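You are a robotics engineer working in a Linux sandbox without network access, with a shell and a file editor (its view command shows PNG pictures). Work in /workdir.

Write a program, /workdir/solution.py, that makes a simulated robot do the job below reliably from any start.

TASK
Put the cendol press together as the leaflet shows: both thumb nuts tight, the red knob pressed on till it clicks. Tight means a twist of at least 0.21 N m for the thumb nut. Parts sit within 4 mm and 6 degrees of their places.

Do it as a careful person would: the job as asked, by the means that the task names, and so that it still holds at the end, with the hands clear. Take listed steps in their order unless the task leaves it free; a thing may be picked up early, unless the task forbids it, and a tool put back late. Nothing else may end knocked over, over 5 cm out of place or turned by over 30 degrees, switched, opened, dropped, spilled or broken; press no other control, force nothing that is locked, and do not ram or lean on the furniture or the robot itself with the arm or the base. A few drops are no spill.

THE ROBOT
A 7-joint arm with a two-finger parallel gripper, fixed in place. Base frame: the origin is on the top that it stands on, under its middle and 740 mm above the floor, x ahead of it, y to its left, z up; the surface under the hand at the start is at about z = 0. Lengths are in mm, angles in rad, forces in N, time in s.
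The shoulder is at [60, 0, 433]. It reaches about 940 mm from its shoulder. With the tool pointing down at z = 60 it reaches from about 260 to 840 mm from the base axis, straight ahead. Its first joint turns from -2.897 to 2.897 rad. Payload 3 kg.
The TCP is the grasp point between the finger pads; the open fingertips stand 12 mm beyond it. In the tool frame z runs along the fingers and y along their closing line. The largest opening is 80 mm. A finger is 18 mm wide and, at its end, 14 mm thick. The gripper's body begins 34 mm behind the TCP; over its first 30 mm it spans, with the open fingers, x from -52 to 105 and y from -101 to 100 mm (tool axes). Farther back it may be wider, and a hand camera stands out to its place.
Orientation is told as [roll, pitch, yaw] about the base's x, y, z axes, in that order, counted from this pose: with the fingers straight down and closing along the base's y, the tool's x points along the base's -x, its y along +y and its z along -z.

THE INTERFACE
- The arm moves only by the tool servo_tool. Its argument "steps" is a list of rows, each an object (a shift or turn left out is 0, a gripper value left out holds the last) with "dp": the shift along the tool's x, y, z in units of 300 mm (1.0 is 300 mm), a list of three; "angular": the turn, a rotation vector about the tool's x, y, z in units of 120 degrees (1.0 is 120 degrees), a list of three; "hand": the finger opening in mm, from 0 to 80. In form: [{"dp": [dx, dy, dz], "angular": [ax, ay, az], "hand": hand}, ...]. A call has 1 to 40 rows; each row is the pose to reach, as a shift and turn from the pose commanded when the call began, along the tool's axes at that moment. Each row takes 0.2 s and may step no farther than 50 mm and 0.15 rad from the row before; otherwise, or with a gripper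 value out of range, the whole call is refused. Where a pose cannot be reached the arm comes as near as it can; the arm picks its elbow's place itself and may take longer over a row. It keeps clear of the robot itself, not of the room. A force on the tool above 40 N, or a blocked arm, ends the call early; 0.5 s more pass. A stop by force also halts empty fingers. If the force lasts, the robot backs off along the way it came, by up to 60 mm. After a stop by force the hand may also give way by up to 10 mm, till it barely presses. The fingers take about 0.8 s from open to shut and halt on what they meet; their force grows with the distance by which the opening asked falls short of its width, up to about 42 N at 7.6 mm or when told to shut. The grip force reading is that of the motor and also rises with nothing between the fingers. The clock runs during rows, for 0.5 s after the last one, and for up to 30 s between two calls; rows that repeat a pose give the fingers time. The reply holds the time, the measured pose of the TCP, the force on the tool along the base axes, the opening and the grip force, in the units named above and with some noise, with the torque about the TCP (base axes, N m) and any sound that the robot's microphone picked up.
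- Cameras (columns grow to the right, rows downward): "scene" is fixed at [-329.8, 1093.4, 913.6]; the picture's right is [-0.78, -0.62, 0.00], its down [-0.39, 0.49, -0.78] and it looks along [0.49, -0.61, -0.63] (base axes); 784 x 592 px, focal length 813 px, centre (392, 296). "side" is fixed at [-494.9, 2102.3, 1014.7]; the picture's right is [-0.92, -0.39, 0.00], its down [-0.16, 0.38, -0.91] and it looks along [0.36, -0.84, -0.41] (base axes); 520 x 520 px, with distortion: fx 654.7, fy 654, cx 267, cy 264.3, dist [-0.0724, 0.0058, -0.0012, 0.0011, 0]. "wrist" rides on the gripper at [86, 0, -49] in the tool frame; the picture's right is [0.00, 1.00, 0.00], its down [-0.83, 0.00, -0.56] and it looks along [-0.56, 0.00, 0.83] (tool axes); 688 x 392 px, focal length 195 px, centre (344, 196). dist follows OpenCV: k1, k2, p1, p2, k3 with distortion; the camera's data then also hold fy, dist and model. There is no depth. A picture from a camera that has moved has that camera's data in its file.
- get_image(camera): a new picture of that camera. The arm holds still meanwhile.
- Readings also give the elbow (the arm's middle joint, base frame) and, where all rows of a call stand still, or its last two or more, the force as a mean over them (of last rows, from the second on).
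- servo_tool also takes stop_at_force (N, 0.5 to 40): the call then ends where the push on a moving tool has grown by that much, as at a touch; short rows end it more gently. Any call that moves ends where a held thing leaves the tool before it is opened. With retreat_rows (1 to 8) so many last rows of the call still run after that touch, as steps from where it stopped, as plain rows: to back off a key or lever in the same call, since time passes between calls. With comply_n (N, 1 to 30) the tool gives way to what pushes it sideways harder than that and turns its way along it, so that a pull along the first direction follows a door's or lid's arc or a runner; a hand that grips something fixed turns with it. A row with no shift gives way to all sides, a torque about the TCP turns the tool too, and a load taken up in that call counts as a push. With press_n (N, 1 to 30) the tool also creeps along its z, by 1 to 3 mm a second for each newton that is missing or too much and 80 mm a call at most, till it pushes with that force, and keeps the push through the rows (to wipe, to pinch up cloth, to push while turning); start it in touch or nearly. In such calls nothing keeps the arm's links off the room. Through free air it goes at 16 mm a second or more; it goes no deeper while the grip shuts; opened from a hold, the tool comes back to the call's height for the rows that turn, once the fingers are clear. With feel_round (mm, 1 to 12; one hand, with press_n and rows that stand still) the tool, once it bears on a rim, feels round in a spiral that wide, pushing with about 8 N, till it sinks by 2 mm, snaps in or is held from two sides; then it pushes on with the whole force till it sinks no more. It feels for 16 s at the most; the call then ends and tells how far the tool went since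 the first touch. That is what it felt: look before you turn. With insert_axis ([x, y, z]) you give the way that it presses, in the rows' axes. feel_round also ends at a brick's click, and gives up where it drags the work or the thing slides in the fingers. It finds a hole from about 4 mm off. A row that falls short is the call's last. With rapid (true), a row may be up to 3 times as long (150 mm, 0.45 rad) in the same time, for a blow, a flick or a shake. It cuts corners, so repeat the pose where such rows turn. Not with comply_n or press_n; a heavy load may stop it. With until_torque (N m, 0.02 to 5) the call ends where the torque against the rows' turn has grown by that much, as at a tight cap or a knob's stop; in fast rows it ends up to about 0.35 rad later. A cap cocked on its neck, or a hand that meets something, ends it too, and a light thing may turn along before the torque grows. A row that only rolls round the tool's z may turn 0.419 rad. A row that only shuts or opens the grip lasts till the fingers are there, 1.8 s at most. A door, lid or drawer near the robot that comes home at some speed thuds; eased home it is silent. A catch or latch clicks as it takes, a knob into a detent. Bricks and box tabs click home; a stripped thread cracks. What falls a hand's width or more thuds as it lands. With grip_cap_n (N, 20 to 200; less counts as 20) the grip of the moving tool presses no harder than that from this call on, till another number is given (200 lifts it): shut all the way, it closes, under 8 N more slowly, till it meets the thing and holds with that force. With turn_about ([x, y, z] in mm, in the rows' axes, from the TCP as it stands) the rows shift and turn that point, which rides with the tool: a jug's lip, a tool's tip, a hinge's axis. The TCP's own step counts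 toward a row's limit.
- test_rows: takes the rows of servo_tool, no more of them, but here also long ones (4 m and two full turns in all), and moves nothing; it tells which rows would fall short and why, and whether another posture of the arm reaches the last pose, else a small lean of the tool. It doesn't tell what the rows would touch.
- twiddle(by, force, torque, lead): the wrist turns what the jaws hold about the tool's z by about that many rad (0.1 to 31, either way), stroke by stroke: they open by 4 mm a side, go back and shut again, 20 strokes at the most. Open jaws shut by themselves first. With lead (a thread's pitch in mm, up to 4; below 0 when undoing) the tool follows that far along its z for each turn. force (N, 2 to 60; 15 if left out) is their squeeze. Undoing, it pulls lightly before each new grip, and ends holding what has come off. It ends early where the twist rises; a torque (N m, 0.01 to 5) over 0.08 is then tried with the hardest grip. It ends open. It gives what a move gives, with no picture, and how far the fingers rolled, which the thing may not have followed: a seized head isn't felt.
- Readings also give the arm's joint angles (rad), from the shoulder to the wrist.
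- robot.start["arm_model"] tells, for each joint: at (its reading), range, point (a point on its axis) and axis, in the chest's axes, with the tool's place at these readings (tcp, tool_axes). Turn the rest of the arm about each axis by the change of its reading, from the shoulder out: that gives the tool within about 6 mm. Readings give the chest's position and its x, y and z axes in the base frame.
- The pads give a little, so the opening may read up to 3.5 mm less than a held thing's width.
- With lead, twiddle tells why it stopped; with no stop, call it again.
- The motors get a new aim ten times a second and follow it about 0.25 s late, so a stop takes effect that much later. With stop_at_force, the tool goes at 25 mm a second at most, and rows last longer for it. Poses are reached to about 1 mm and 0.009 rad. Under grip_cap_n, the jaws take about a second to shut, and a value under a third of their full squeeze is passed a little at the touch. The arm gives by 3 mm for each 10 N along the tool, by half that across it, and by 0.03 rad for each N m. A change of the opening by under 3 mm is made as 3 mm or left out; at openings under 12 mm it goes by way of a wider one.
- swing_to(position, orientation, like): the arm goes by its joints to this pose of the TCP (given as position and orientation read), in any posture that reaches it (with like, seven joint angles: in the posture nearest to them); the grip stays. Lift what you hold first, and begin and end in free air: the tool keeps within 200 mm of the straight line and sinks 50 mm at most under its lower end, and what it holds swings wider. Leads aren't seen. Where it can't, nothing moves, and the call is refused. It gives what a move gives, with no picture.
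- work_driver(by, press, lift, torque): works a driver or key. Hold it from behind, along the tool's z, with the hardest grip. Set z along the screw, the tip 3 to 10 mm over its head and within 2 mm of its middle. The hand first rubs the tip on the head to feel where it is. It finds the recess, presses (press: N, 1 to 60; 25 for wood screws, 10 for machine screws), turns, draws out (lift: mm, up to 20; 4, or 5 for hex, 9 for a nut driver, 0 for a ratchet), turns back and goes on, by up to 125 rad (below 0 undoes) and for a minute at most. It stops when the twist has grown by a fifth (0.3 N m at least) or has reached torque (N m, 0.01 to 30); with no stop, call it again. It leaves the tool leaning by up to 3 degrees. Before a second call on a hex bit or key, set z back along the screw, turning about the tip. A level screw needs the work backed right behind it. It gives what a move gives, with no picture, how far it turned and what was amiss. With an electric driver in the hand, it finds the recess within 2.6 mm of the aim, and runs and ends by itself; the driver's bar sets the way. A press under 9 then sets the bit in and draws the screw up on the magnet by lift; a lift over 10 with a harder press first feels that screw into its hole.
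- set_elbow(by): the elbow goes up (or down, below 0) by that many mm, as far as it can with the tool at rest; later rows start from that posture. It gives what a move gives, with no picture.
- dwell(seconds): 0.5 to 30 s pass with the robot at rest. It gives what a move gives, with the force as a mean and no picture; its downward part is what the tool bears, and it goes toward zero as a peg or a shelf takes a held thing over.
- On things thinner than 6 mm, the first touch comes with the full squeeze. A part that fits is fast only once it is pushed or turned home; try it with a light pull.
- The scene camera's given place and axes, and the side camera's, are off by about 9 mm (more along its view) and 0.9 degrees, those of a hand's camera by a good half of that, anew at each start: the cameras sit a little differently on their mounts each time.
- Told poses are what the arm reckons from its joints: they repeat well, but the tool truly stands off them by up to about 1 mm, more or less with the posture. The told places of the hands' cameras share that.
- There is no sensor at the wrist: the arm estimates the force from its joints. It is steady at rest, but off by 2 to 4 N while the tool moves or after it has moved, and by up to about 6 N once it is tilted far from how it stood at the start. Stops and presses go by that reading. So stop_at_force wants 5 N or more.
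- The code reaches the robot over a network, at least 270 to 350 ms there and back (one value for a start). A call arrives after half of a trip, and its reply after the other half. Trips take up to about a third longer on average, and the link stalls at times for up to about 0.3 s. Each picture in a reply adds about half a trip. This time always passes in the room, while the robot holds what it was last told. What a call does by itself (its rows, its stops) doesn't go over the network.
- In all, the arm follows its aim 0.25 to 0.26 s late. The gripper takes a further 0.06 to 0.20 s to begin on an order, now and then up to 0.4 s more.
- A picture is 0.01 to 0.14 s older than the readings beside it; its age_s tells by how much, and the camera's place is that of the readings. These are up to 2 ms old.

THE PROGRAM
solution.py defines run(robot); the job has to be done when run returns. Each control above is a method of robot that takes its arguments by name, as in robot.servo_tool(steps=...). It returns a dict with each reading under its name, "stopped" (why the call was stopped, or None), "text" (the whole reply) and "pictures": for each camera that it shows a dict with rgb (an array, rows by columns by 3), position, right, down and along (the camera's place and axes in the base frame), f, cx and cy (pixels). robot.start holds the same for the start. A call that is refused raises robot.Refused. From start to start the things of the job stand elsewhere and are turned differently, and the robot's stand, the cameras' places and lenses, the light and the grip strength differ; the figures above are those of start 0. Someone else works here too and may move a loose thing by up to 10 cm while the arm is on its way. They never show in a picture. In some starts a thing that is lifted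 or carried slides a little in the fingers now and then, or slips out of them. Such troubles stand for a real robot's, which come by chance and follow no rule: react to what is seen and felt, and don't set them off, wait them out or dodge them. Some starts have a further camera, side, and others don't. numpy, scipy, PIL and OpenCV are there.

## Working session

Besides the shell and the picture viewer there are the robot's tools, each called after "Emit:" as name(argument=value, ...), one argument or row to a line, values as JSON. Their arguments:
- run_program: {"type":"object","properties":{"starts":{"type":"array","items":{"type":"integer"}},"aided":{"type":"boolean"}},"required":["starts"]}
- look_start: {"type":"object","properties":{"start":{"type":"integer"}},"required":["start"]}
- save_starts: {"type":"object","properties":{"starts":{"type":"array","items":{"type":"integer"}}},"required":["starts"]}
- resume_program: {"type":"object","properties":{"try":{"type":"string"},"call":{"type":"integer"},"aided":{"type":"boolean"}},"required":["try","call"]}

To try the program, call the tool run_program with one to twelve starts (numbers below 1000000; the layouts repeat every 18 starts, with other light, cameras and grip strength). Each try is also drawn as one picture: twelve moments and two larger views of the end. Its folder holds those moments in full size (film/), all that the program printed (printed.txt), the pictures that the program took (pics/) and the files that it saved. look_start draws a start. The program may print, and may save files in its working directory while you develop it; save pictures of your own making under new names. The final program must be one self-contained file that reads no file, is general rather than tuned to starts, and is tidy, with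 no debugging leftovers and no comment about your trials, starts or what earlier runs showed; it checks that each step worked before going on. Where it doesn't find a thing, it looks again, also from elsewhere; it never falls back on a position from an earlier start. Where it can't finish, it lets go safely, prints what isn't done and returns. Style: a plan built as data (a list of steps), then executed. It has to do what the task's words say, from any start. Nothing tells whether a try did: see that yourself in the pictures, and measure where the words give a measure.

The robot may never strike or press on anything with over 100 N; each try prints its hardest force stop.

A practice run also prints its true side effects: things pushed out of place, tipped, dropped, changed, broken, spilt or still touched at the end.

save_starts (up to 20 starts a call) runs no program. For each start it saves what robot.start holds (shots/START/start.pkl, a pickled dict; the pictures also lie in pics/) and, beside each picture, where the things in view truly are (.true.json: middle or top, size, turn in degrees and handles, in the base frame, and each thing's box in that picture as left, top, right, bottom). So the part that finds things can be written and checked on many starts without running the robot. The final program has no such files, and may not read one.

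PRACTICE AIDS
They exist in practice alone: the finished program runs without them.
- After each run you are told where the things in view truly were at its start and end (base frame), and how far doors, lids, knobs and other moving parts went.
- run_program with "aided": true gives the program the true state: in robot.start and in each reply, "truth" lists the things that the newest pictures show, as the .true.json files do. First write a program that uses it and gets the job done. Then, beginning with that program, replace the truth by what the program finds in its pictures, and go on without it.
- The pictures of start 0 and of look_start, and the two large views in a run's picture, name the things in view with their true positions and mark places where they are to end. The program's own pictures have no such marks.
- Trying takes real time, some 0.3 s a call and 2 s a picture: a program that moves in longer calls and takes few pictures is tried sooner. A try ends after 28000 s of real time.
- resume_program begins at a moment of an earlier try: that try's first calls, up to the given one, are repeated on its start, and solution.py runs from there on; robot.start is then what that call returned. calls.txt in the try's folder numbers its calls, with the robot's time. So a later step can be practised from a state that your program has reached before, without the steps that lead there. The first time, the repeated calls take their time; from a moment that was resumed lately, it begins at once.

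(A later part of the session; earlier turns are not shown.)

View /workdir/v/a.png

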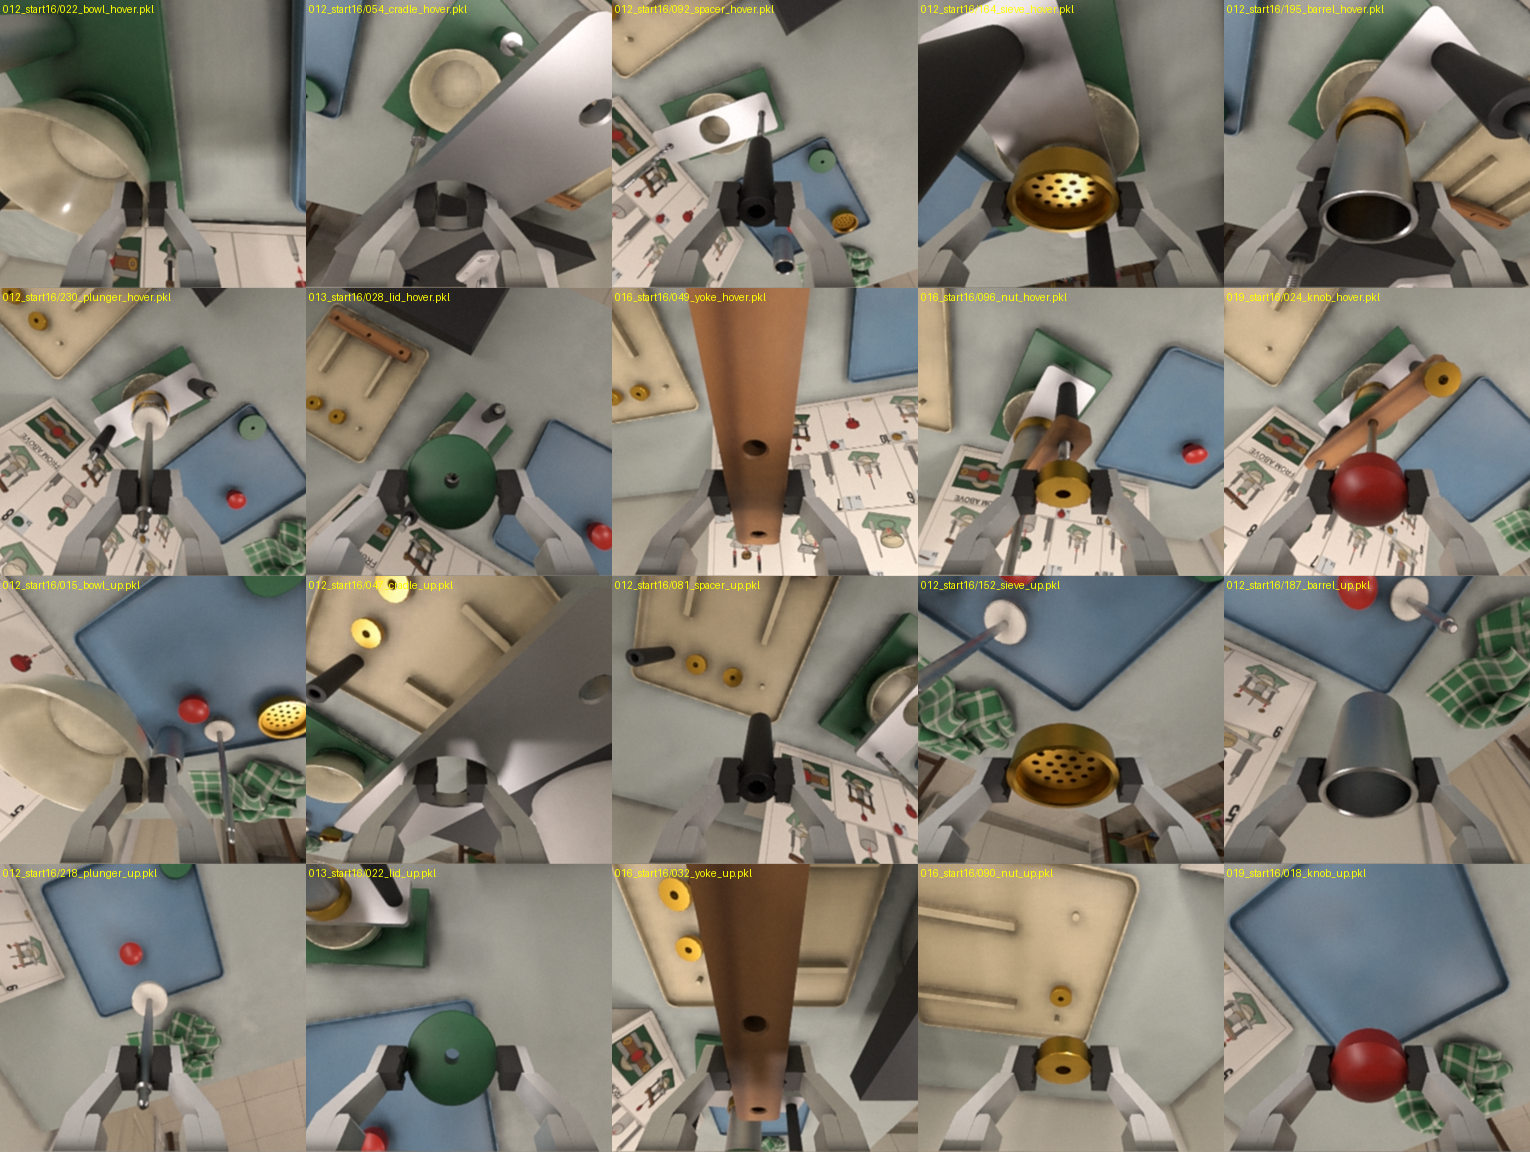

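```bash
cd /workdir && sed -n '/^START/,$p' runs/018*/solution.py; cut -c1-150 runs/018*/printed.txt | tail -42; tail -12 runs/019*/printed.txt | cut -c1-130; grep -h heard runs/*/log.txt | sed 's/.*heard/heard/' | sort | uniq -c
```

```text
START=16
def run(robot):
    robot,arm,things=setup(robot); refresh(things)
    def st(tag): pic(tag); t=tr('nut')[0]; print(tag,t['centre'],t['yaw'],t['foot_top_z'],tr('base')[0]['centre'],tr('base')[0]['yaw'],'yaw',round(np.degrees(arm.reply['orientation'][2])),arm.reply['moment'],arm.force,arm.width,(arm.reply['stopped'] or '')[:150])
    x,y=arm.pose[:2,3]; z=arm.pose[2,3]-1; mid=-11
    def at(a): return shift(x,y,z)@tool(mid+a)
    tight=0
    for i in range(30):
        arm.set_fingers(40); arm.move(at(55),turning=0.14); arm.set_fingers(0); m0=arm.reply['moment'][2]
        z-=0.38
        ok=arm.move(at(-55),turning=0.1,until_torque=0.4); st(f'{i} {m0}')
        if not ok:
            tight+=1; z+=0.38
            if tight==2: break
    arm.set_fingers(40); arm.move(at(55),turning=0.14); arm.move(at(40),turning=0.05); arm.set_fingers(0); st('slow')
    for a in range(38,10,-2):
        arm.move(at(a)); st(str(a))
0 0.29 [229.0, 289.0, 179.0] -101.0 [171.0, 187.0] [303.0, 274.0, 89.0] 169.0 yaw -66 [0.15, 0.01, 0.18] [ 0.7 -0.9  0. ] 28.2 
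1 0.18 [229.0, 289.0, 179.0] 149.0 [171.0, 187.0] [303.0, 274.0, 89.0] 169.0 yaw -66 [-0.04, 0.05, 0.15] [ 0.7 -0.4 -0.3] 28.2 
2 0.19 [229.0, 289.0, 179.0] 41.0 [171.0, 187.0] [303.0, 274.0, 89.0] 169.0 yaw -66 [0.11, 0.32, 0.1] [ 2.  -2.2  0.4] 28.2 
3 0.06 [229.0, 289.0, 178.0] -67.0 [170.0, 186.0] [303.0, 274.0, 89.0] 169.0 yaw -66 [0.07, 0.3, 0.14] [ 1.9  0.  -1.2] 28.2 
4 0.16 [229.0, 289.0, 178.0] -175.0 [170.0, 186.0] [303.0, 274.0, 89.0] 169.0 yaw -66 [0.12, 0.19, 0.05] [ 1.2 -1.4 -0.2] 28.2 
5 0.19 [229.0, 289.0, 177.0] 77.0 [169.0, 185.0] [303.0, 274.0, 89.0] 169.0 yaw -66 [0.25, 0.01, 0.13] [-0.8 -2.2  0.8] 28.2 
6 0.07 [229.0, 289.0, 177.0] -31.0 [169.0, 185.0] [303.0, 274.0, 89.0] 169.0 yaw -66 [0.0, 0.12, 0.13] [ 1.2 -0.4 -0.2] 28.2 
7 0.14 [229.0, 289.0, 177.0] -139.0 [169.0, 185.0] [303.0, 274.0, 89.0] 169.0 yaw -66 [-0.04, 0.14, 0.14] [ 0.2 -0.4  1.4] 28.2 
8 0.17 [229.0, 289.0, 176.0] 113.0 [168.0, 184.0] [303.0, 274.0, 89.0] 169.0 yaw -66 [0.1, 0.02, 0.13] [ 0.  -1.  -1.2] 28.2 
9 0.17 [229.0, 289.0, 176.0] 5.0 [168.0, 184.0] [303.0, 274.0, 89.0] 169.0 yaw -66 [0.03, 0.07, 0.15] [-1.  -1.3  0.6] 28.2 
10 0.25 [229.0, 289.0, 176.0] -103.0 [168.0, 184.0] [303.0, 274.0, 89.0] 169.0 yaw -66 [0.07, 0.05, 0.2] [ 1.3 -0.4  0.9] 28.2 
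11 0.15 [229.0, 289.0, 175.0] 149.0 [167.0, 183.0] [303.0, 274.0, 89.0] 169.0 yaw -66 [-0.13, 0.17, 0.17] [1.2 0.1 1.4] 28.2 
12 0.2 [229.0, 289.0, 175.0] 41.0 [167.0, 183.0] [303.0, 273.0, 89.0] 169.0 yaw -66 [0.12, 0.31, 0.13] [ 2.5 -1.1  1. ] 28.2 
13 0.19 [228.0, 289.0, 174.0] -67.0 [166.0, 182.0] [303.0, 273.0, 89.0] 169.0 yaw -66 [0.04, 0.36, 0.19] [ 1.9 -1.1  2.7] 28.2 
14 0.06 [228.0, 289.0, 174.0] -174.0 [166.0, 182.0] [303.0, 273.0, 89.0] 169.0 yaw -66 [0.12, 0.33, 0.09] [ 4.  -3.4  0.5] 28.2 
15 0.21 [228.0, 289.0, 174.0] 78.0 [166.0, 182.0] [303.0, 273.0, 89.0] 169.0 yaw -66 [0.13, 0.45, 0.2] [ 2.9 -2.2  1.3] 28.2 
16 0.31 [228.0, 289.0, 173.0] -30.0 [165.0, 181.0] [303.0, 273.0, 89.0] 169.0 yaw -66 [0.1, 0.35, 0.15] [ 4.8 -2.7 -0.7] 28.2 
17 0.14 [228.0, 289.0, 173.0] -138.0 [165.0, 181.0] [303.0, 273.0, 89.0] 169.0 yaw -66 [-0.07, 0.06, 0.19] [ 1.4 -1.3  0.3] 28.2 
18 0.12 [228.0, 289.0, 173.0] 113.0 [165.0, 181.0] [303.0, 273.0, 89.0] 169.0 yaw -67 [0.11, 0.27, 0.13] [ 5.  -2.5  0.4] 28.2 
19 0.07 [228.0, 289.0, 172.0] 6.0 [164.0, 180.0] [303.0, 273.0, 89.0] 169.0 yaw -66 [0.08, -0.09, 0.31] [-0.6 -2.1  3.3] 28.2 
20 0.1 [228.0, 289.0, 172.0] -5.0 [164.0, 180.0] [303.0, 273.0, 89.0] 169.0 yaw 30 [0.12, -0.11, 0.15] [-1.3 -1.4  2.9] 28.2 stopped in row 3: the tor
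21 0.07 [228.0, 289.0, 172.0] -6.0 [164.0, 180.0] [303.0, 273.0, 89.0] 169.0 yaw 30 [-0.1, -0.04, 0.22] [ 0.8 -0.3  0.4] 28.2 stopped in row 4: the to
slow [228.0, 289.0, 172.0] -6.0 [164.0, 180.0] [303.0, 273.0, 89.0] 169.0 yaw 30 [0.02, 0.17, 0.2] [ 1.8  -1.76  0.95] 28.2 
38 [228.0, 289.0, 172.0] -7.0 [164.0, 180.0] [303.0, 273.0, 89.0] 168.0 yaw 28 [0.19, 0.3, 0.49] [ 2.5 -1.8 -0.4] 28.2 
36 [228.0, 289.0, 172.0] -8.0 [164.0, 180.0] [303.0, 273.0, 89.0] 168.0 yaw 26 [0.06, 0.38, 0.54] [ 2.2 -1.4 -0.5] 28.2 
34 [228.0, 289.0, 172.0] -9.0 [164.0, 180.0] [303.0, 273.0, 89.0] 168.0 yaw 24 [0.09, 0.25, 0.54] [ 1.4 -1.3 -0.9] 28.5 
32 [228.0, 289.0, 172.0] -9.0 [164.0, 180.0] [303.0, 273.0, 89.0] 168.0 yaw 22 [0.11, 0.17, 0.57] [ 1.3 -0.4 -1.1] 28.8 
30 [228.0, 289.0, 172.0] -9.0 [164.0, 180.0] [303.0, 273.0, 89.0] 168.0 yaw 20 [0.01, 0.23, 0.47] [ 1.5  0.6 -0.1] 28.8 
28 [228.0, 289.0, 172.0] -10.0 [164.0, 180.0] [303.0, 273.0, 89.0] 168.0 yaw 18 [0.07, 0.19, 0.38] [ 0.6 -0.6 -0.9] 29.1 
26 [228.0, 289.0, 172.0] -10.0 [164.0, 180.0] [303.0, 273.0, 89.0] 168.0 yaw 16 [0.26, 0.15, 0.4] [ 0.4 -1.1 -1.7] 29.1 
24 [228.0, 289.0, 172.0] -10.0 [164.0, 180.0] [303.0, 273.0, 89.0] 168.0 yaw 14 [0.17, 0.22, 0.51] [ 1.3 -0.8 -1.7] 29.4 
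22 [228.0, 289.0, 172.0] -10.0 [164.0, 180.0] [303.0, 273.0, 89.0] 168.0 yaw 12 [0.01, 0.25, 0.58] [ 2.3 -0.2 -1.9] 29.4 
20 [228.0, 289.0, 172.0] -10.0 [164.0, 180.0] [303.0, 273.0, 89.0] 168.0 yaw 10 [0.06, 0.17, 0.49] [ 1.4  0.  -0.3] 29.4 
18 [228.0, 289.0, 172.0] -10.0 [164.0, 180.0] [303.0, 273.0, 89.0] 168.0 yaw 8 [-0.11, 0.2, 0.43] [ 1.6  0.7 -0.1] 29.4 
16 [228.0, 289.0, 172.0] -10.0 [164.0, 180.0] [303.0, 273.0, 89.0] 168.0 yaw 6 [0.09, 0.22, 0.37] [ 1.5 -0.7  0.9] 29.4 
14 [228.0, 289.0, 172.0] -10.0 [164.0, 180.0] [303.0, 273.0, 89.0] 168.0 yaw 4 [0.14, 0.17, 0.21] [ 0.  -0.5  0.2] 29.4 
12 [228.0, 289.0, 172.0] -10.0 [164.0, 180.0] [303.0, 273.0, 89.0] 168.0 yaw 1 [-0.19, -0.03, 0.23] [-2.2 -1.3  8. ] 29.4 
9 [304.0, 276.0, 239.0] 0 [223.0, 255.0] 223.8 [-1.5 -1.8 13.1] 39.1  
10 [304.0, 276.0, 239.0] 0 [223.0, 255.0] 223.7 [-2.  -1.8 15.4] 39.1  
11 [304.0, 276.0, 238.0] 1 [222.0, 254.0] 222.7 [-1.9 -2.3 15.6] 39.1 snap 
12 [304.0, 276.0, 238.0] 1 [222.0, 254.0] 222.7 [-1.9 -2.1 17.5] 39.1  
13 [304.0, 276.0, 238.0] 1 [222.0, 254.0] 222.6 [-2.  -2.3 20.3] 39.1  
14 [305.0, 277.0, 238.0] 1 [222.0, 254.0] 222.7 [-2.8 -3.2 23.2] 39.1  
15 [305.0, 277.0, 238.0] 1 [222.0, 254.0] 222.6 [-3.8 -4.3 26.4] 39.1  
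16 [305.0, 277.0, 238.0] 1 [222.0, 254.0] 222.5 [-3.3 -3.7 28.7] 39.1  
17 [305.0, 277.0, 238.0] 1 [222.0, 254.0] 221.9 [-3.7 -3.8 30. ] 39.1  
18 [305.0, 277.0, 238.0] 1 [222.0, 254.0] 221.3 [-3.2 -3.4 30.4] 39.1  
open [303.0, 274.0, 238.0] 0 [223.0, 254.0] 221.6 [ 0.65 -1.85 -1.49] 56.1  
off [303.0, 274.0, 238.0] 0 [223.0, 254.0] 249.1 [ 0.3 -1.  -1.3] 56.1  
      1 heard': 'snap'}
      1 heard': 'thud'}
```

```bash
cd /workdir && ls && wc -l src/*.py dev/*.py && cat src/a_geometry.py src/b_things.py src/c_kinematics.py
```

```text
dev
pics
runs
shots
solution.py
src
start0
v
  128 src/a_geometry.py
   81 src/b_things.py
  108 src/c_kinematics.py
   76 src/d_arm.py
  145 src/e_pilot.py
   97 src/f_looks.py
  133 src/g_view.py
  176 src/h_eyes.py
   47 dev/ba.py
   48 dev/base.py
   35 dev/dims.py
    2 dev/env.py
  113 dev/exp1.py
   19 dev/findtest.py
   14 dev/kin0.py
   22 dev/mont.py
   10 dev/off.py
   30 dev/ortho.py
   35 dev/spy.py
    6 dev/sumf.py
   45 dev/vis.py
 1370 total
"""Assemble the cendol press.

The hand camera is calibrated on the spot, the parts are found by fitting their edges to its
pictures, and every move is checked against a model of what stands on the table. The job itself
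is the list PLAN at the end of the file. Lengths are in mm; poses are 4 x 4 matrices.
"""
import re
from dataclasses import dataclass, field
from functools import lru_cache
from itertools import islice, product

import cv2
import numpy as np
from scipy.linalg import block_diag
from scipy.optimize import least_squares
from scipy.spatial.transform import Rotation

# ------------------------------------------------------------------------------------ geometry

UP = np.array([0.0, 0.0, 1.0])


class Trouble(Exception):
    """A step did not go as it should."""


def shift(x=0.0, y=0.0, z=0.0):
    pose = np.eye(4)
    pose[:3, 3] = x, y, z
    return pose


def turn(x=0.0, y=0.0, z=0.0):
    """The pose that turns by a rotation vector in degrees."""
    pose = np.eye(4)
    pose[:3, :3] = cv2.Rodrigues(np.radians([x, y, z]))[0]
    return pose


def nudge(six):
    """A small motion from three shifts and three turns in degrees."""
    return shift(*six[:3]) @ turn(*six[3:])


def inverse(pose):
    back = np.eye(4)
    back[:3, :3] = pose[:3, :3].T
    back[:3, 3] = -pose[:3, :3].T @ pose[:3, 3]
    return back


def apply(pose, points):
    return np.asarray(points, float) @ pose[:3, :3].T + pose[:3, 3]


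def rotation_vector(pose):
    return Rotation.from_matrix(pose[:3, :3]).as_rotvec()


def heading(pose):
    return np.degrees(np.arctan2(pose[1, 0], pose[0, 0]))


def lean(pose):
    return np.degrees(np.arccos(np.clip(pose[2, 2], -1, 1)))


def wrap(degrees, period=360.0):
    return (degrees + period / 2) % period - period / 2


def length(vectors):
    return np.linalg.norm(vectors, axis=-1)


def unit(vectors):
    return vectors / np.maximum(length(vectors), 1e-9)[..., None]


def apart(a, b):
    """The level distance between two poses."""
    return length(a[:2, 3] - b[:2, 3])


def ring(radius, z, count):
    angle = (np.arange(count) + 0.5) * 2 * np.pi / count
    return np.c_[radius * np.cos(angle), radius * np.sin(angle), np.full(count, float(z))]


class Box:
    """A solid block, given by its spans in the axes of `pose`."""

    def __init__(self, x, y, z, pose=np.eye(4)):
        spans = np.array([x, y, z], float)
        self.half = abs(spans[:, 1] - spans[:, 0]) / 2
        self.pose = pose @ shift(*spans.mean(1))
        self.back = inverse(self.pose)

    def distance(self, points):
        beyond = abs(apply(self.back, points)) - self.half
        return length(np.maximum(beyond, 0)) + np.minimum(beyond.max(-1), 0)

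    def skin(self, step):
        axes = [np.linspace(-h, h, int(np.ceil(2 * h / step)) + 1) for h in self.half]
        grid = np.stack(np.meshgrid(*axes), -1).reshape(-1, 3)
        return apply(self.pose, grid[(abs(grid) > self.half - 1e-6).any(1)])


class Tube:
    """An upright cylinder, with a bore if one is given."""

    def __init__(self, radius, z, bore=0.0, x=0.0, y=0.0):
        self.radius, self.bore, self.z = radius, bore, z
        self.axis = np.array([x, y, 0.0])

    def distance(self, points):
        out = np.hypot(points[..., 0] - self.axis[0], points[..., 1] - self.axis[1])
        side = np.maximum(out - self.radius, self.bore - out if self.bore else -np.inf)
        end = np.maximum(self.z[0] - points[..., 2], points[..., 2] - self.z[1])
        return (np.hypot(np.maximum(side, 0), np.maximum(end, 0))
                + np.minimum(np.maximum(side, end), 0))

    def skin(self, step):
        count = max(6, int(2 * np.pi * self.radius / step))
        levels = np.linspace(*self.z, int(np.ceil((self.z[1] - self.z[0]) / step)) + 1)
        return np.vstack([ring(self.radius, z, count) for z in levels]) + self.axis


# ----------------------------------------------------------------------- the things on the table
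# Each thing has its origin in the middle of its foot and its length along x.

POST = 76.0
POST_TOP = 178.0


def tray_solids(x, y):
    return [Box((-x, x), (-y, y), (0, 4))] + [
        solid for s in (-1, 1) for solid in (Box((s * (x - 4), s * x), (-y, y), (0, 14)),
                                             Box((-x, x), (s * (y - 4), s * y), (0, 14)))]


SOLIDS = {
    "base": [Box((-100, 100), (-60, 60), (0, 18))] + [
        Tube(radius, (18, top), x=x) for x in (-POST, POST)
        for radius, top in ((10, 70), (4, POST_TOP))],
    "bowl": [Tube(34, (0, 4)), Tube(40, (4, 14), 31), Tube(47, (14, 27), 38),
             Tube(52, (27, 41), 46)],
    "cradle": [Box((-92, -20), (-29, 29), (0, 8)), Box((20, 92), (-29, 29), (0, 8)),
               Box((-20, 20), (-29, -20), (0, 8)), Box((-20, 20), (20, 29), (0, 8))],
    "spacer": [Tube(10, (0, 74))],
    "sieve": [Tube(21.5, (0, 7)), Tube(29, (7, 11)), Tube(29, (7, 21), 25)],
    "barrel": [Tube(24, (0, 60), 21)],
    "plunger": [Tube(20.5, (0, 14)), Tube(4, (14, 138)), Tube(2.5, (138, 148))],
    "lid": [Tube(20, (0, 6)), Tube(26.8, (6, 16))],
    "yoke": [Box((-92, 92), (-14, 14), (0, 12))],
    "nut": [Tube(14.5, (0, 16))],
    "knob": [Tube(10.5, (0, 13)), Tube(19.8, (13.5, 25.5)), Tube(14, (25, 31))],
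    "ribbed tray": tray_solids(120, 130) + [
        solid for s in (-1, 1) for solid in (Box((s * 51, s * 59), (-115, 15), (0, 19)),
                                             Tube(4, (0, 17), x=s * 75, y=75))],
    "blue tray": tray_solids(130, 130),
    "leaflet": [Box((-212, 212), (0, 60), (-30, 299), shift(y=-97) @ turn(x=-27))],
    "fence": [Box((-1200, 1200), (0, 400), (0, 1200))],
    "unseen": [Box((-1000, 1000), (-1000, 1000), (0, 270))],
    "stand": [Box((-260, 146), (-130, 216), (70, 100)), Tube(125, (0, 70)),
              Box((-100, 75), (-98, 98), (100, 240)), Tube(92, (100, 330), x=60),
              Tube(100, (330, 490), x=60)],
}


@lru_cache(maxsize=None)
def skin(kind):
    step = 40 if kind in ("stand", "leaflet", "fence", "unseen") else 7
    return np.vstack([solid.skin(step) for solid in SOLIDS[kind]])


@lru_cache(maxsize=None)
def bounds(kind):
    return skin(kind).min(0), skin(kind).max(0)


def height(kind):
    return bounds(kind)[1][2]


@dataclass(eq=False)
class Thing:
    kind: str
    pose: np.ndarray
    seat: np.ndarray = None     # its pose on the base, once it is built in

    def distance(self, points, within=30.0):
        """How far each point is from the thing, up to `within`."""
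        local = apply(inverse(self.pose), points)
        low, high = bounds(self.kind)
        near = ((local > low - within - 2) & (local < high + within + 2)).all(-1)
        distance = np.full(near.shape, float(within))
        if near.any():
            distance[near] = np.minimum(within, np.min(
                [solid.distance(local[near]) for solid in SOLIDS[self.kind]], 0))
        return distance


def clearance(points, things, radii=0.0, within=30.0):
    """The least gap that points, or spheres round them, leave to the table and the things."""
    gaps = [thing.distance(points, within + np.max(radii)) for thing in things]
    return (np.min(gaps + [points[:, 2]], 0) - radii).min()


# ------------------------------------------------------------------------------- the arm's build

SHOULDER = np.array([60.0, 0.0, 433.0])
UPPER_ARM = np.array([82.5, 0.0, 316.0])
FOREARM = np.array([-82.5, 0.0, 384.0])
WRIST_TO_TCP = np.array([-88.0, 0.0, 207.0])
JOINT_RANGE = np.array([[-2.862, 2.862], [-1.728, 1.728], [-2.862, 2.862], [0.105, 3.037],
                        [-2.862, 2.862], [-0.576, 3.124], [-3.648, 2.077]])
JOINT_EASE = np.array([0.6, 0.4, 0.6, 0.16, 0.6, 0.25, 0.5])
CAMERA = np.array([85.0, 0.0, -49.0])
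DOWN = turn(y=180)


def about(axis, angles):
    """Rotation matrices about y or z."""
    a, b = {"z": (0, 1), "y": (2, 0)}[axis]
    matrices = np.tile(np.eye(3), np.shape(angles) + (1, 1))
    matrices[..., a, a] = matrices[..., b, b] = np.cos(angles)
    matrices[..., b, a] = np.sin(angles)
    matrices[..., a, b] = -np.sin(angles)
    return matrices


def forward(joints):
    """The tool's pose, and spheres (centre, radius) that cover the forearm and the wrist."""
    upper = about("z", joints[0]) @ about("y", joints[1]) @ about("z", joints[2])
    fore = upper @ about("y", joints[3])
    last = fore @ about("z", joints[4]) @ about("y", joints[5])
    wrist = SHOULDER + upper @ UPPER_ARM + fore @ FOREARM
    pose = shift(*(wrist + last @ WRIST_TO_TCP))
    pose[:3, :3] = last @ about("z", joints[6])
    spheres = [[*(wrist - back * fore[:, 2] + side * last[:, 1]), radius]
               for back, side, radius in ((0, 0, 58), (0, 70, 55), (70, 80, 45), (140, 60, 45),
                                          (210, 20, 58), (0, -70, 55), (70, -80, 45))]
    spheres += [[*apply(pose, (0, 0, -back)), 54] for back in (165, 205, 245)]
    return pose, np.array(spheres)


def postures(pose):
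    """Joint angles that reach a pose, with the strain of each, the easiest first."""
    q7 = np.tile(np.linspace(*JOINT_RANGE[6], 240), 2)
    branch = np.repeat([1, -1], 240)
    last = pose[:3, :3] @ about("z", -q7)
    span = pose[:3, 3] - last @ WRIST_TO_TCP - SHOULDER
    a, b = length(UPPER_ARM), length(FOREARM)
    kink = np.arctan2(UPPER_ARM[0], UPPER_ARM[2]) - np.arctan2(FOREARM[0], FOREARM[2])
    with np.errstate(invalid="ignore"):
        q4 = kink + np.arccos((length(span) ** 2 - a * a - b * b) / (2 * a * b))
        in_fore = about("y", -q4) @ UPPER_ARM + FOREARM
        in_last = np.einsum("nji,nj->ni", last, span)
        q6 = (branch * np.arccos(in_fore[:, 2] / np.hypot(in_last[:, 0], in_last[:, 2]))
              - np.arctan2(in_last[:, 0], in_last[:, 2]))
    bent = np.einsum("nij,nj->ni", about("y", q6), in_last)
    q5 = wrap(np.arctan2(0, in_fore[:, 0]) - np.arctan2(bent[:, 1], bent[:, 0]), 2 * np.pi)
    upper = last @ about("y", -q6) @ about("z", -q5) @ about("y", -q4)
    found = []
    for sign in (1, -1):
        found.append(np.c_[np.arctan2(sign * upper[:, 1, 2], sign * upper[:, 0, 2]),
                           sign * np.arccos(np.clip(upper[:, 2, 2], -1, 1)),
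                           np.arctan2(sign * upper[:, 2, 1], -sign * upper[:, 2, 0]),
                           q4, q5, wrap(q6, 2 * np.pi), q7])
    joints = np.vstack(found)
    sideways = np.tile(upper @ UPPER_ARM @ unit(np.cross(UP, pose[:3, 3] - SHOULDER)), 2)
    room = np.minimum(joints - JOINT_RANGE[:, 0], JOINT_RANGE[:, 1] - joints)
    strain = (4 * (np.maximum(1 - room / JOINT_EASE, 0) ** 2).sum(1) + (sideways / 90) ** 2
              + 0.1 * joints[:, 2] ** 2 + 0.15 * joints[:, 4] ** 2)
    raised = np.tile((upper @ UPPER_ARM)[:, 2], 2) > -40
    good = np.flatnonzero((room > 0.02).all(1) & raised & (abs(sideways) < 190))
    good = good[np.argsort(strain[good])]
    return joints[good], strain[good]


def easiest_posture(poses):
    """The posture at the first pose from which the arm best passes through the others."""
    start, strain = (values[:40] for values in postures(poses[0]))
    at = start
    for pose in poses[1:]:
        joints, later = postures(pose)
        if not len(joints) or not len(at):
            return None, np.inf
        change = (at[:, None] - joints) * (0.3, 1, 0.3, 0, 1, 0, 1)
        cost = later + 2 * (change ** 2).sum(-1)
        at, strain = joints[cost.argmin(1)], np.maximum(strain, cost.min(1))
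    return (start[strain.argmin()], strain.min()) if len(start) else (None, np.inf)


@lru_cache(maxsize=None)
def hand_solids(opening):
    """The hand with its camera and fingers, in the tool's axes."""
    solids = [Box((-21, 21), (-102, 102), (-34, -50)), Box((-25, 25), (-104, 104), (-50, -72)),
              Box((-31, 31), (-102, 102), (-72, -112)), Box((-48, 48), (-98, 98), (-112, -150)),
              Box((-56, -22), (-18, 18), (-43, -85)),
              Box((0, 66), (-5, 5), (-5, 5), shift(31, 0, -97) @ turn(y=-23)),
              Box((-13, 13), (-13, 13), (-13, 13), shift(98, 0, -67) @ turn(y=-34))]
    for side in (-1, 1):
        face = side * opening / 2
        solids += [Box((-9, 9), (face, face + side * 14), (12, -6)),
                   Box((-10, 10), (face + side * 9, face + side * 20), (-6, -14)),
                   Box((-11, 11), (face + side * 13, face + side * 26), (-14, -34))]
    return solids


@lru_cache(maxsize=None)
def hand_skin(opening):
    return np.vstack([solid.skin(5 if solid.half.max() < 40 else 8 if solid.pose[2, 3] > -70 else 14)
                      for solid in hand_solids(opening)])
```

```bash
cd /workdir && cat src/d_arm.py src/e_pilot.py
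```

```text
# ------------------------------------------------------------------------------ moving the arm

class Arm:
    """The robot's controls, taking poses in the base frame."""

    def __init__(self, robot):
        self.robot = robot
        self.read(robot.start)
        self.aim = self.pose
        self.opening = round(self.width)

    def read(self, reply):
        self.reply = reply
        self.pose = shift(*reply["position"]) @ DOWN
        self.pose[:3, :3] = (Rotation.from_euler("xyz", reply["orientation"]).as_matrix()
                             @ self.pose[:3, :3])
        self.joints = np.array(reply["joint angles"])
        self.force = np.array(reply.get("mean force", reply["ft_force"]))
        self.width = reply["width"]

    def follow(self, poses, **options):
        """Run one call through the poses; true if it got to the last one."""
        steps = [inverse(self.aim) @ pose for pose in poses]
        self.read(self.robot.servo_tool(steps=[
            {"dp": (step[:3, 3] / 300).tolist(), "hand": float(self.opening),
             "angular": (rotation_vector(step) / np.radians(120)).tolist()}
            for step in steps], **options))
        self.fell_short = "out of reach" in self.reply["text"]
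        done = not self.reply["stopped"] and not self.fell_short
        if done:
            self.aim = poses[-1]
        elif "on the row's line" in (self.reply["stopped"] or ""):
            row = min(int(re.search(r"row (\d+)", self.reply["stopped"])[1]), len(poses))
            before, after = ([self.aim] + list(poses))[row - 1:row + 1]
            way = unit(after[:3, 3] - before[:3, 3])
            self.aim = shift(*(way * (way @ (self.pose - after)[:3, 3]))) @ after
        else:
            self.aim = self.pose
        return done

    def line(self, goal, pace=25.0, turning=0.12):
        """Poses from the present aim to the goal, at most `pace` mm apart."""
        step = inverse(self.aim) @ goal
        spin = rotation_vector(step)
        count = int(max(length(step[:3, 3]) / pace, length(spin) / turning)) + 1
        return [self.aim @ nudge(np.r_[step[:3, 3], np.degrees(spin)] * (i + 1) / count)
                for i in range(count)]

    def move(self, goal, pace=25.0, turning=0.12, **options):
        poses = self.line(goal, pace, turning)
        return all(self.follow(poses[i:i + 40], **options) for i in range(0, len(poses), 40))

    def set_fingers(self, opening, **options):
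        self.opening = int(round(opening))
        self.follow([self.aim], **options)

    def swing(self, joints):
        pose = forward(joints)[0]
        angles = Rotation.from_matrix((pose @ DOWN)[:3, :3]).as_euler("xyz")
        self.read(self.robot.swing_to(position=pose[:3, 3].tolist(), orientation=angles.tolist(),
                                      like=joints.tolist()))
        self.aim = self.pose if self.reply["stopped"] else pose
        return not self.reply["stopped"]

    def settle(self, goal, points, within=0.35, tries=6):
        """Correct the aim until points that ride with the tool are level with where `goal` puts them."""
        for _ in range(tries):
            error = apply(goal, points) - apply(self.pose, points)
            if length(error[:, :2]).max() < within:
                break
            middle = apply(self.pose, points).mean(0)
            spin = np.degrees(rotation_vector(goal @ inverse(self.pose)))[2] * (len(points) > 1)
            self.follow([shift(*(middle + 0.7 * error.mean(0))) @ turn(z=0.6 * spin)
                         @ shift(*-middle) @ self.aim])


def tool(yaw=0.0, tilt=0.0, roll=0.0):
    """Fingers down, turned about the vertical, then tipped toward the camera or sideways."""
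    return turn(z=yaw) @ DOWN @ turn(y=tilt) @ turn(x=roll)


def bearing(point):
    return np.degrees(np.arctan2(point[1] - SHOULDER[1], point[0] - SHOULDER[0]))


def posture_near(pose, joints):
    found, strain = postures(pose)
    return found[np.argmin(strain + 3 * ((found - joints) ** 2).sum(1))] if len(found) else None


class Pilot(Arm):
    """The arm among the things: it plans its ways so as to touch none of them."""

    def __init__(self, robot):
        super().__init__(robot)
        self.things = [Thing("stand", np.eye(4))]
        self.held = None
        self.hold = None    # the held thing's pose in the tool's axes

    def others(self, *but):
        return [thing for thing in self.things if thing is not self.held and thing not in but]

    def body(self, opening=None):
        """Points on the hand and on what it holds."""
        points = hand_skin(round(self.width if opening is None else opening))
        return np.vstack([points, apply(self.hold, skin(self.held.kind))]) if self.held else points

    def gap(self, joints):
        pose, spheres = forward(joints)
        return min(clearance(apply(pose, self.body()), self.others()),
                   clearance(spheres[:, :3], self.others(), spheres[:, 3]))

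    def aloft(self, joints):
        """The posture straight above this one that first has room for a swing."""
        pose, best = forward(joints)[0], (self.gap(joints), joints)
        for rise in range(30, 270, 30):
            joints = posture_near(shift(z=rise) @ pose, joints)
            if best[0] >= 25 or joints is None or self.gap(joints) < min(best[0], 1):
                break
            best = max(best, (self.gap(joints), joints), key=lambda pair: pair[0])
        return best[1]

    def routes(self, goal):
        """Chains of postures from here to the goal, the shortest first."""
        def ways_out(joints):
            pose = forward(joints)[0]
            out = (pose[:3, 3] - SHOULDER) * (1, 1, 0)
            lane = shift(*(unit(out) * np.clip(length(out), 380, 480) - out))
            ways = [[]]
            for level in (250, 330, 400):
                high = shift(z=max(level - pose[2, 3], 0)) @ pose
                above, aside = posture_near(high, joints), posture_near(lane @ high, joints)
                ways += [way for way in ([above], [aside], [above, aside])
                         if all(posture is not None for posture in way)]
            return ways
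        routes = [np.array([self.joints, *first, *last[::-1], goal])
                  for first, last in product(ways_out(self.joints), ways_out(goal))]
        return sorted(routes, key=lambda route: (abs(np.diff(route, axis=0)).max(1) + 0.2).sum())

    def clear_route(self, goal):
        wanted = min(22, self.gap(self.joints) - 3, self.gap(goal) - 3)

        @lru_cache(maxsize=None)
        def least_gap(a, b):
            count = int(abs(np.subtract(a, b)).max() / 0.07) + 2
            least = np.inf
            for i in sorted(range(1, count), key=lambda i: i * 0.618 % 1):
                least = min(least, self.gap(np.add(a, np.subtract(b, a) * i / count)))
                if least < wanted / 2:
                    break
            return least
        routes = self.routes(goal)
        for gap, route in product((wanted, wanted / 2), routes):
            if all(least_gap(tuple(a), tuple(b)) >= gap for a, b in zip(route, route[1:])):
                return route
        raise Trouble("the arm has no clear way")

    def swing_along(self, route):
        for start, end in zip(route, route[1:]):
            for stride in (1.4, 0.4):
                count = int(abs(end - start).max() / stride) + 1
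                for joints in np.linspace(start, end, count + 1)[1:]:
                    try:
                        if not self.swing(joints):
                            raise Trouble("the arm met something on its way")
                    except self.robot.Refused:
                        if stride > 1:
                            break
                start = self.joints
                if abs(start - end).max() < 0.25:
                    break
            else:
                raise Trouble("the arm did not swing as planned")

    def travel(self, joints):
        """Up into free air, across by the joints, and straight down to the posture."""
        clear = self.aloft(self.joints)
        if clear is not self.joints:
            self.move(forward(clear)[0], pace=15)
        above = self.aloft(joints)
        self.swing_along(self.clear_route(above))
        if above is not joints and not self.move(forward(joints)[0], pace=15):
            raise Trouble("the arm met something on its way")

    def room(self, poses, bodies, *but):
        """The least gap that the hand leaves to the things as it goes straight from pose to pose."""
        least = np.inf
        for start, end, body in zip(poses[-2::-1], poses[::-1], bodies[::-1]):
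            way = (start - end)[:3, 3]
            for share in np.linspace(0, 1, int(np.ceil(length(way) / 18)) + 1):
                least = min(least, clearance(apply(end, body) + share * way, self.others(*but),
                                             within=14))
                if least < 0:
                    return least
        return least

    def ease(self, poses):
        """The best posture for passing through the poses, and what it costs the arm."""
        joints, strain = easiest_posture(poses)
        if joints is None:
            return None, np.inf
        for posture in (joints, posture_near(poses[-1], joints)):
            spheres = forward(posture)[1]
            if clearance(spheres[:, :3], self.others(), spheres[:, 3]) < 6:
                return None, np.inf
        return joints, strain + 0.25 * abs(joints - self.joints).max()

    def gaze(self, point, distance, yaw, tilt):
        """Bring the camera before a point, about as asked; false if there is no room for that."""
        sight = CAMERA + distance * apply(turn(y=-21), UP)
        for limit, more_yaw, more_tilt in product((2.5, 6), (0, 30, -30), (0, 10, -10, 20, -20)):
            pose = (shift(*point) @ tool(bearing(point) + yaw + more_yaw, tilt + more_tilt)
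                    @ shift(*-sight))
            if clearance(apply(pose, self.body()), self.others()) > 24:
                joints, cost = self.ease([pose])
                if cost < limit:
                    self.travel(joints)
                    return True
        return False
```

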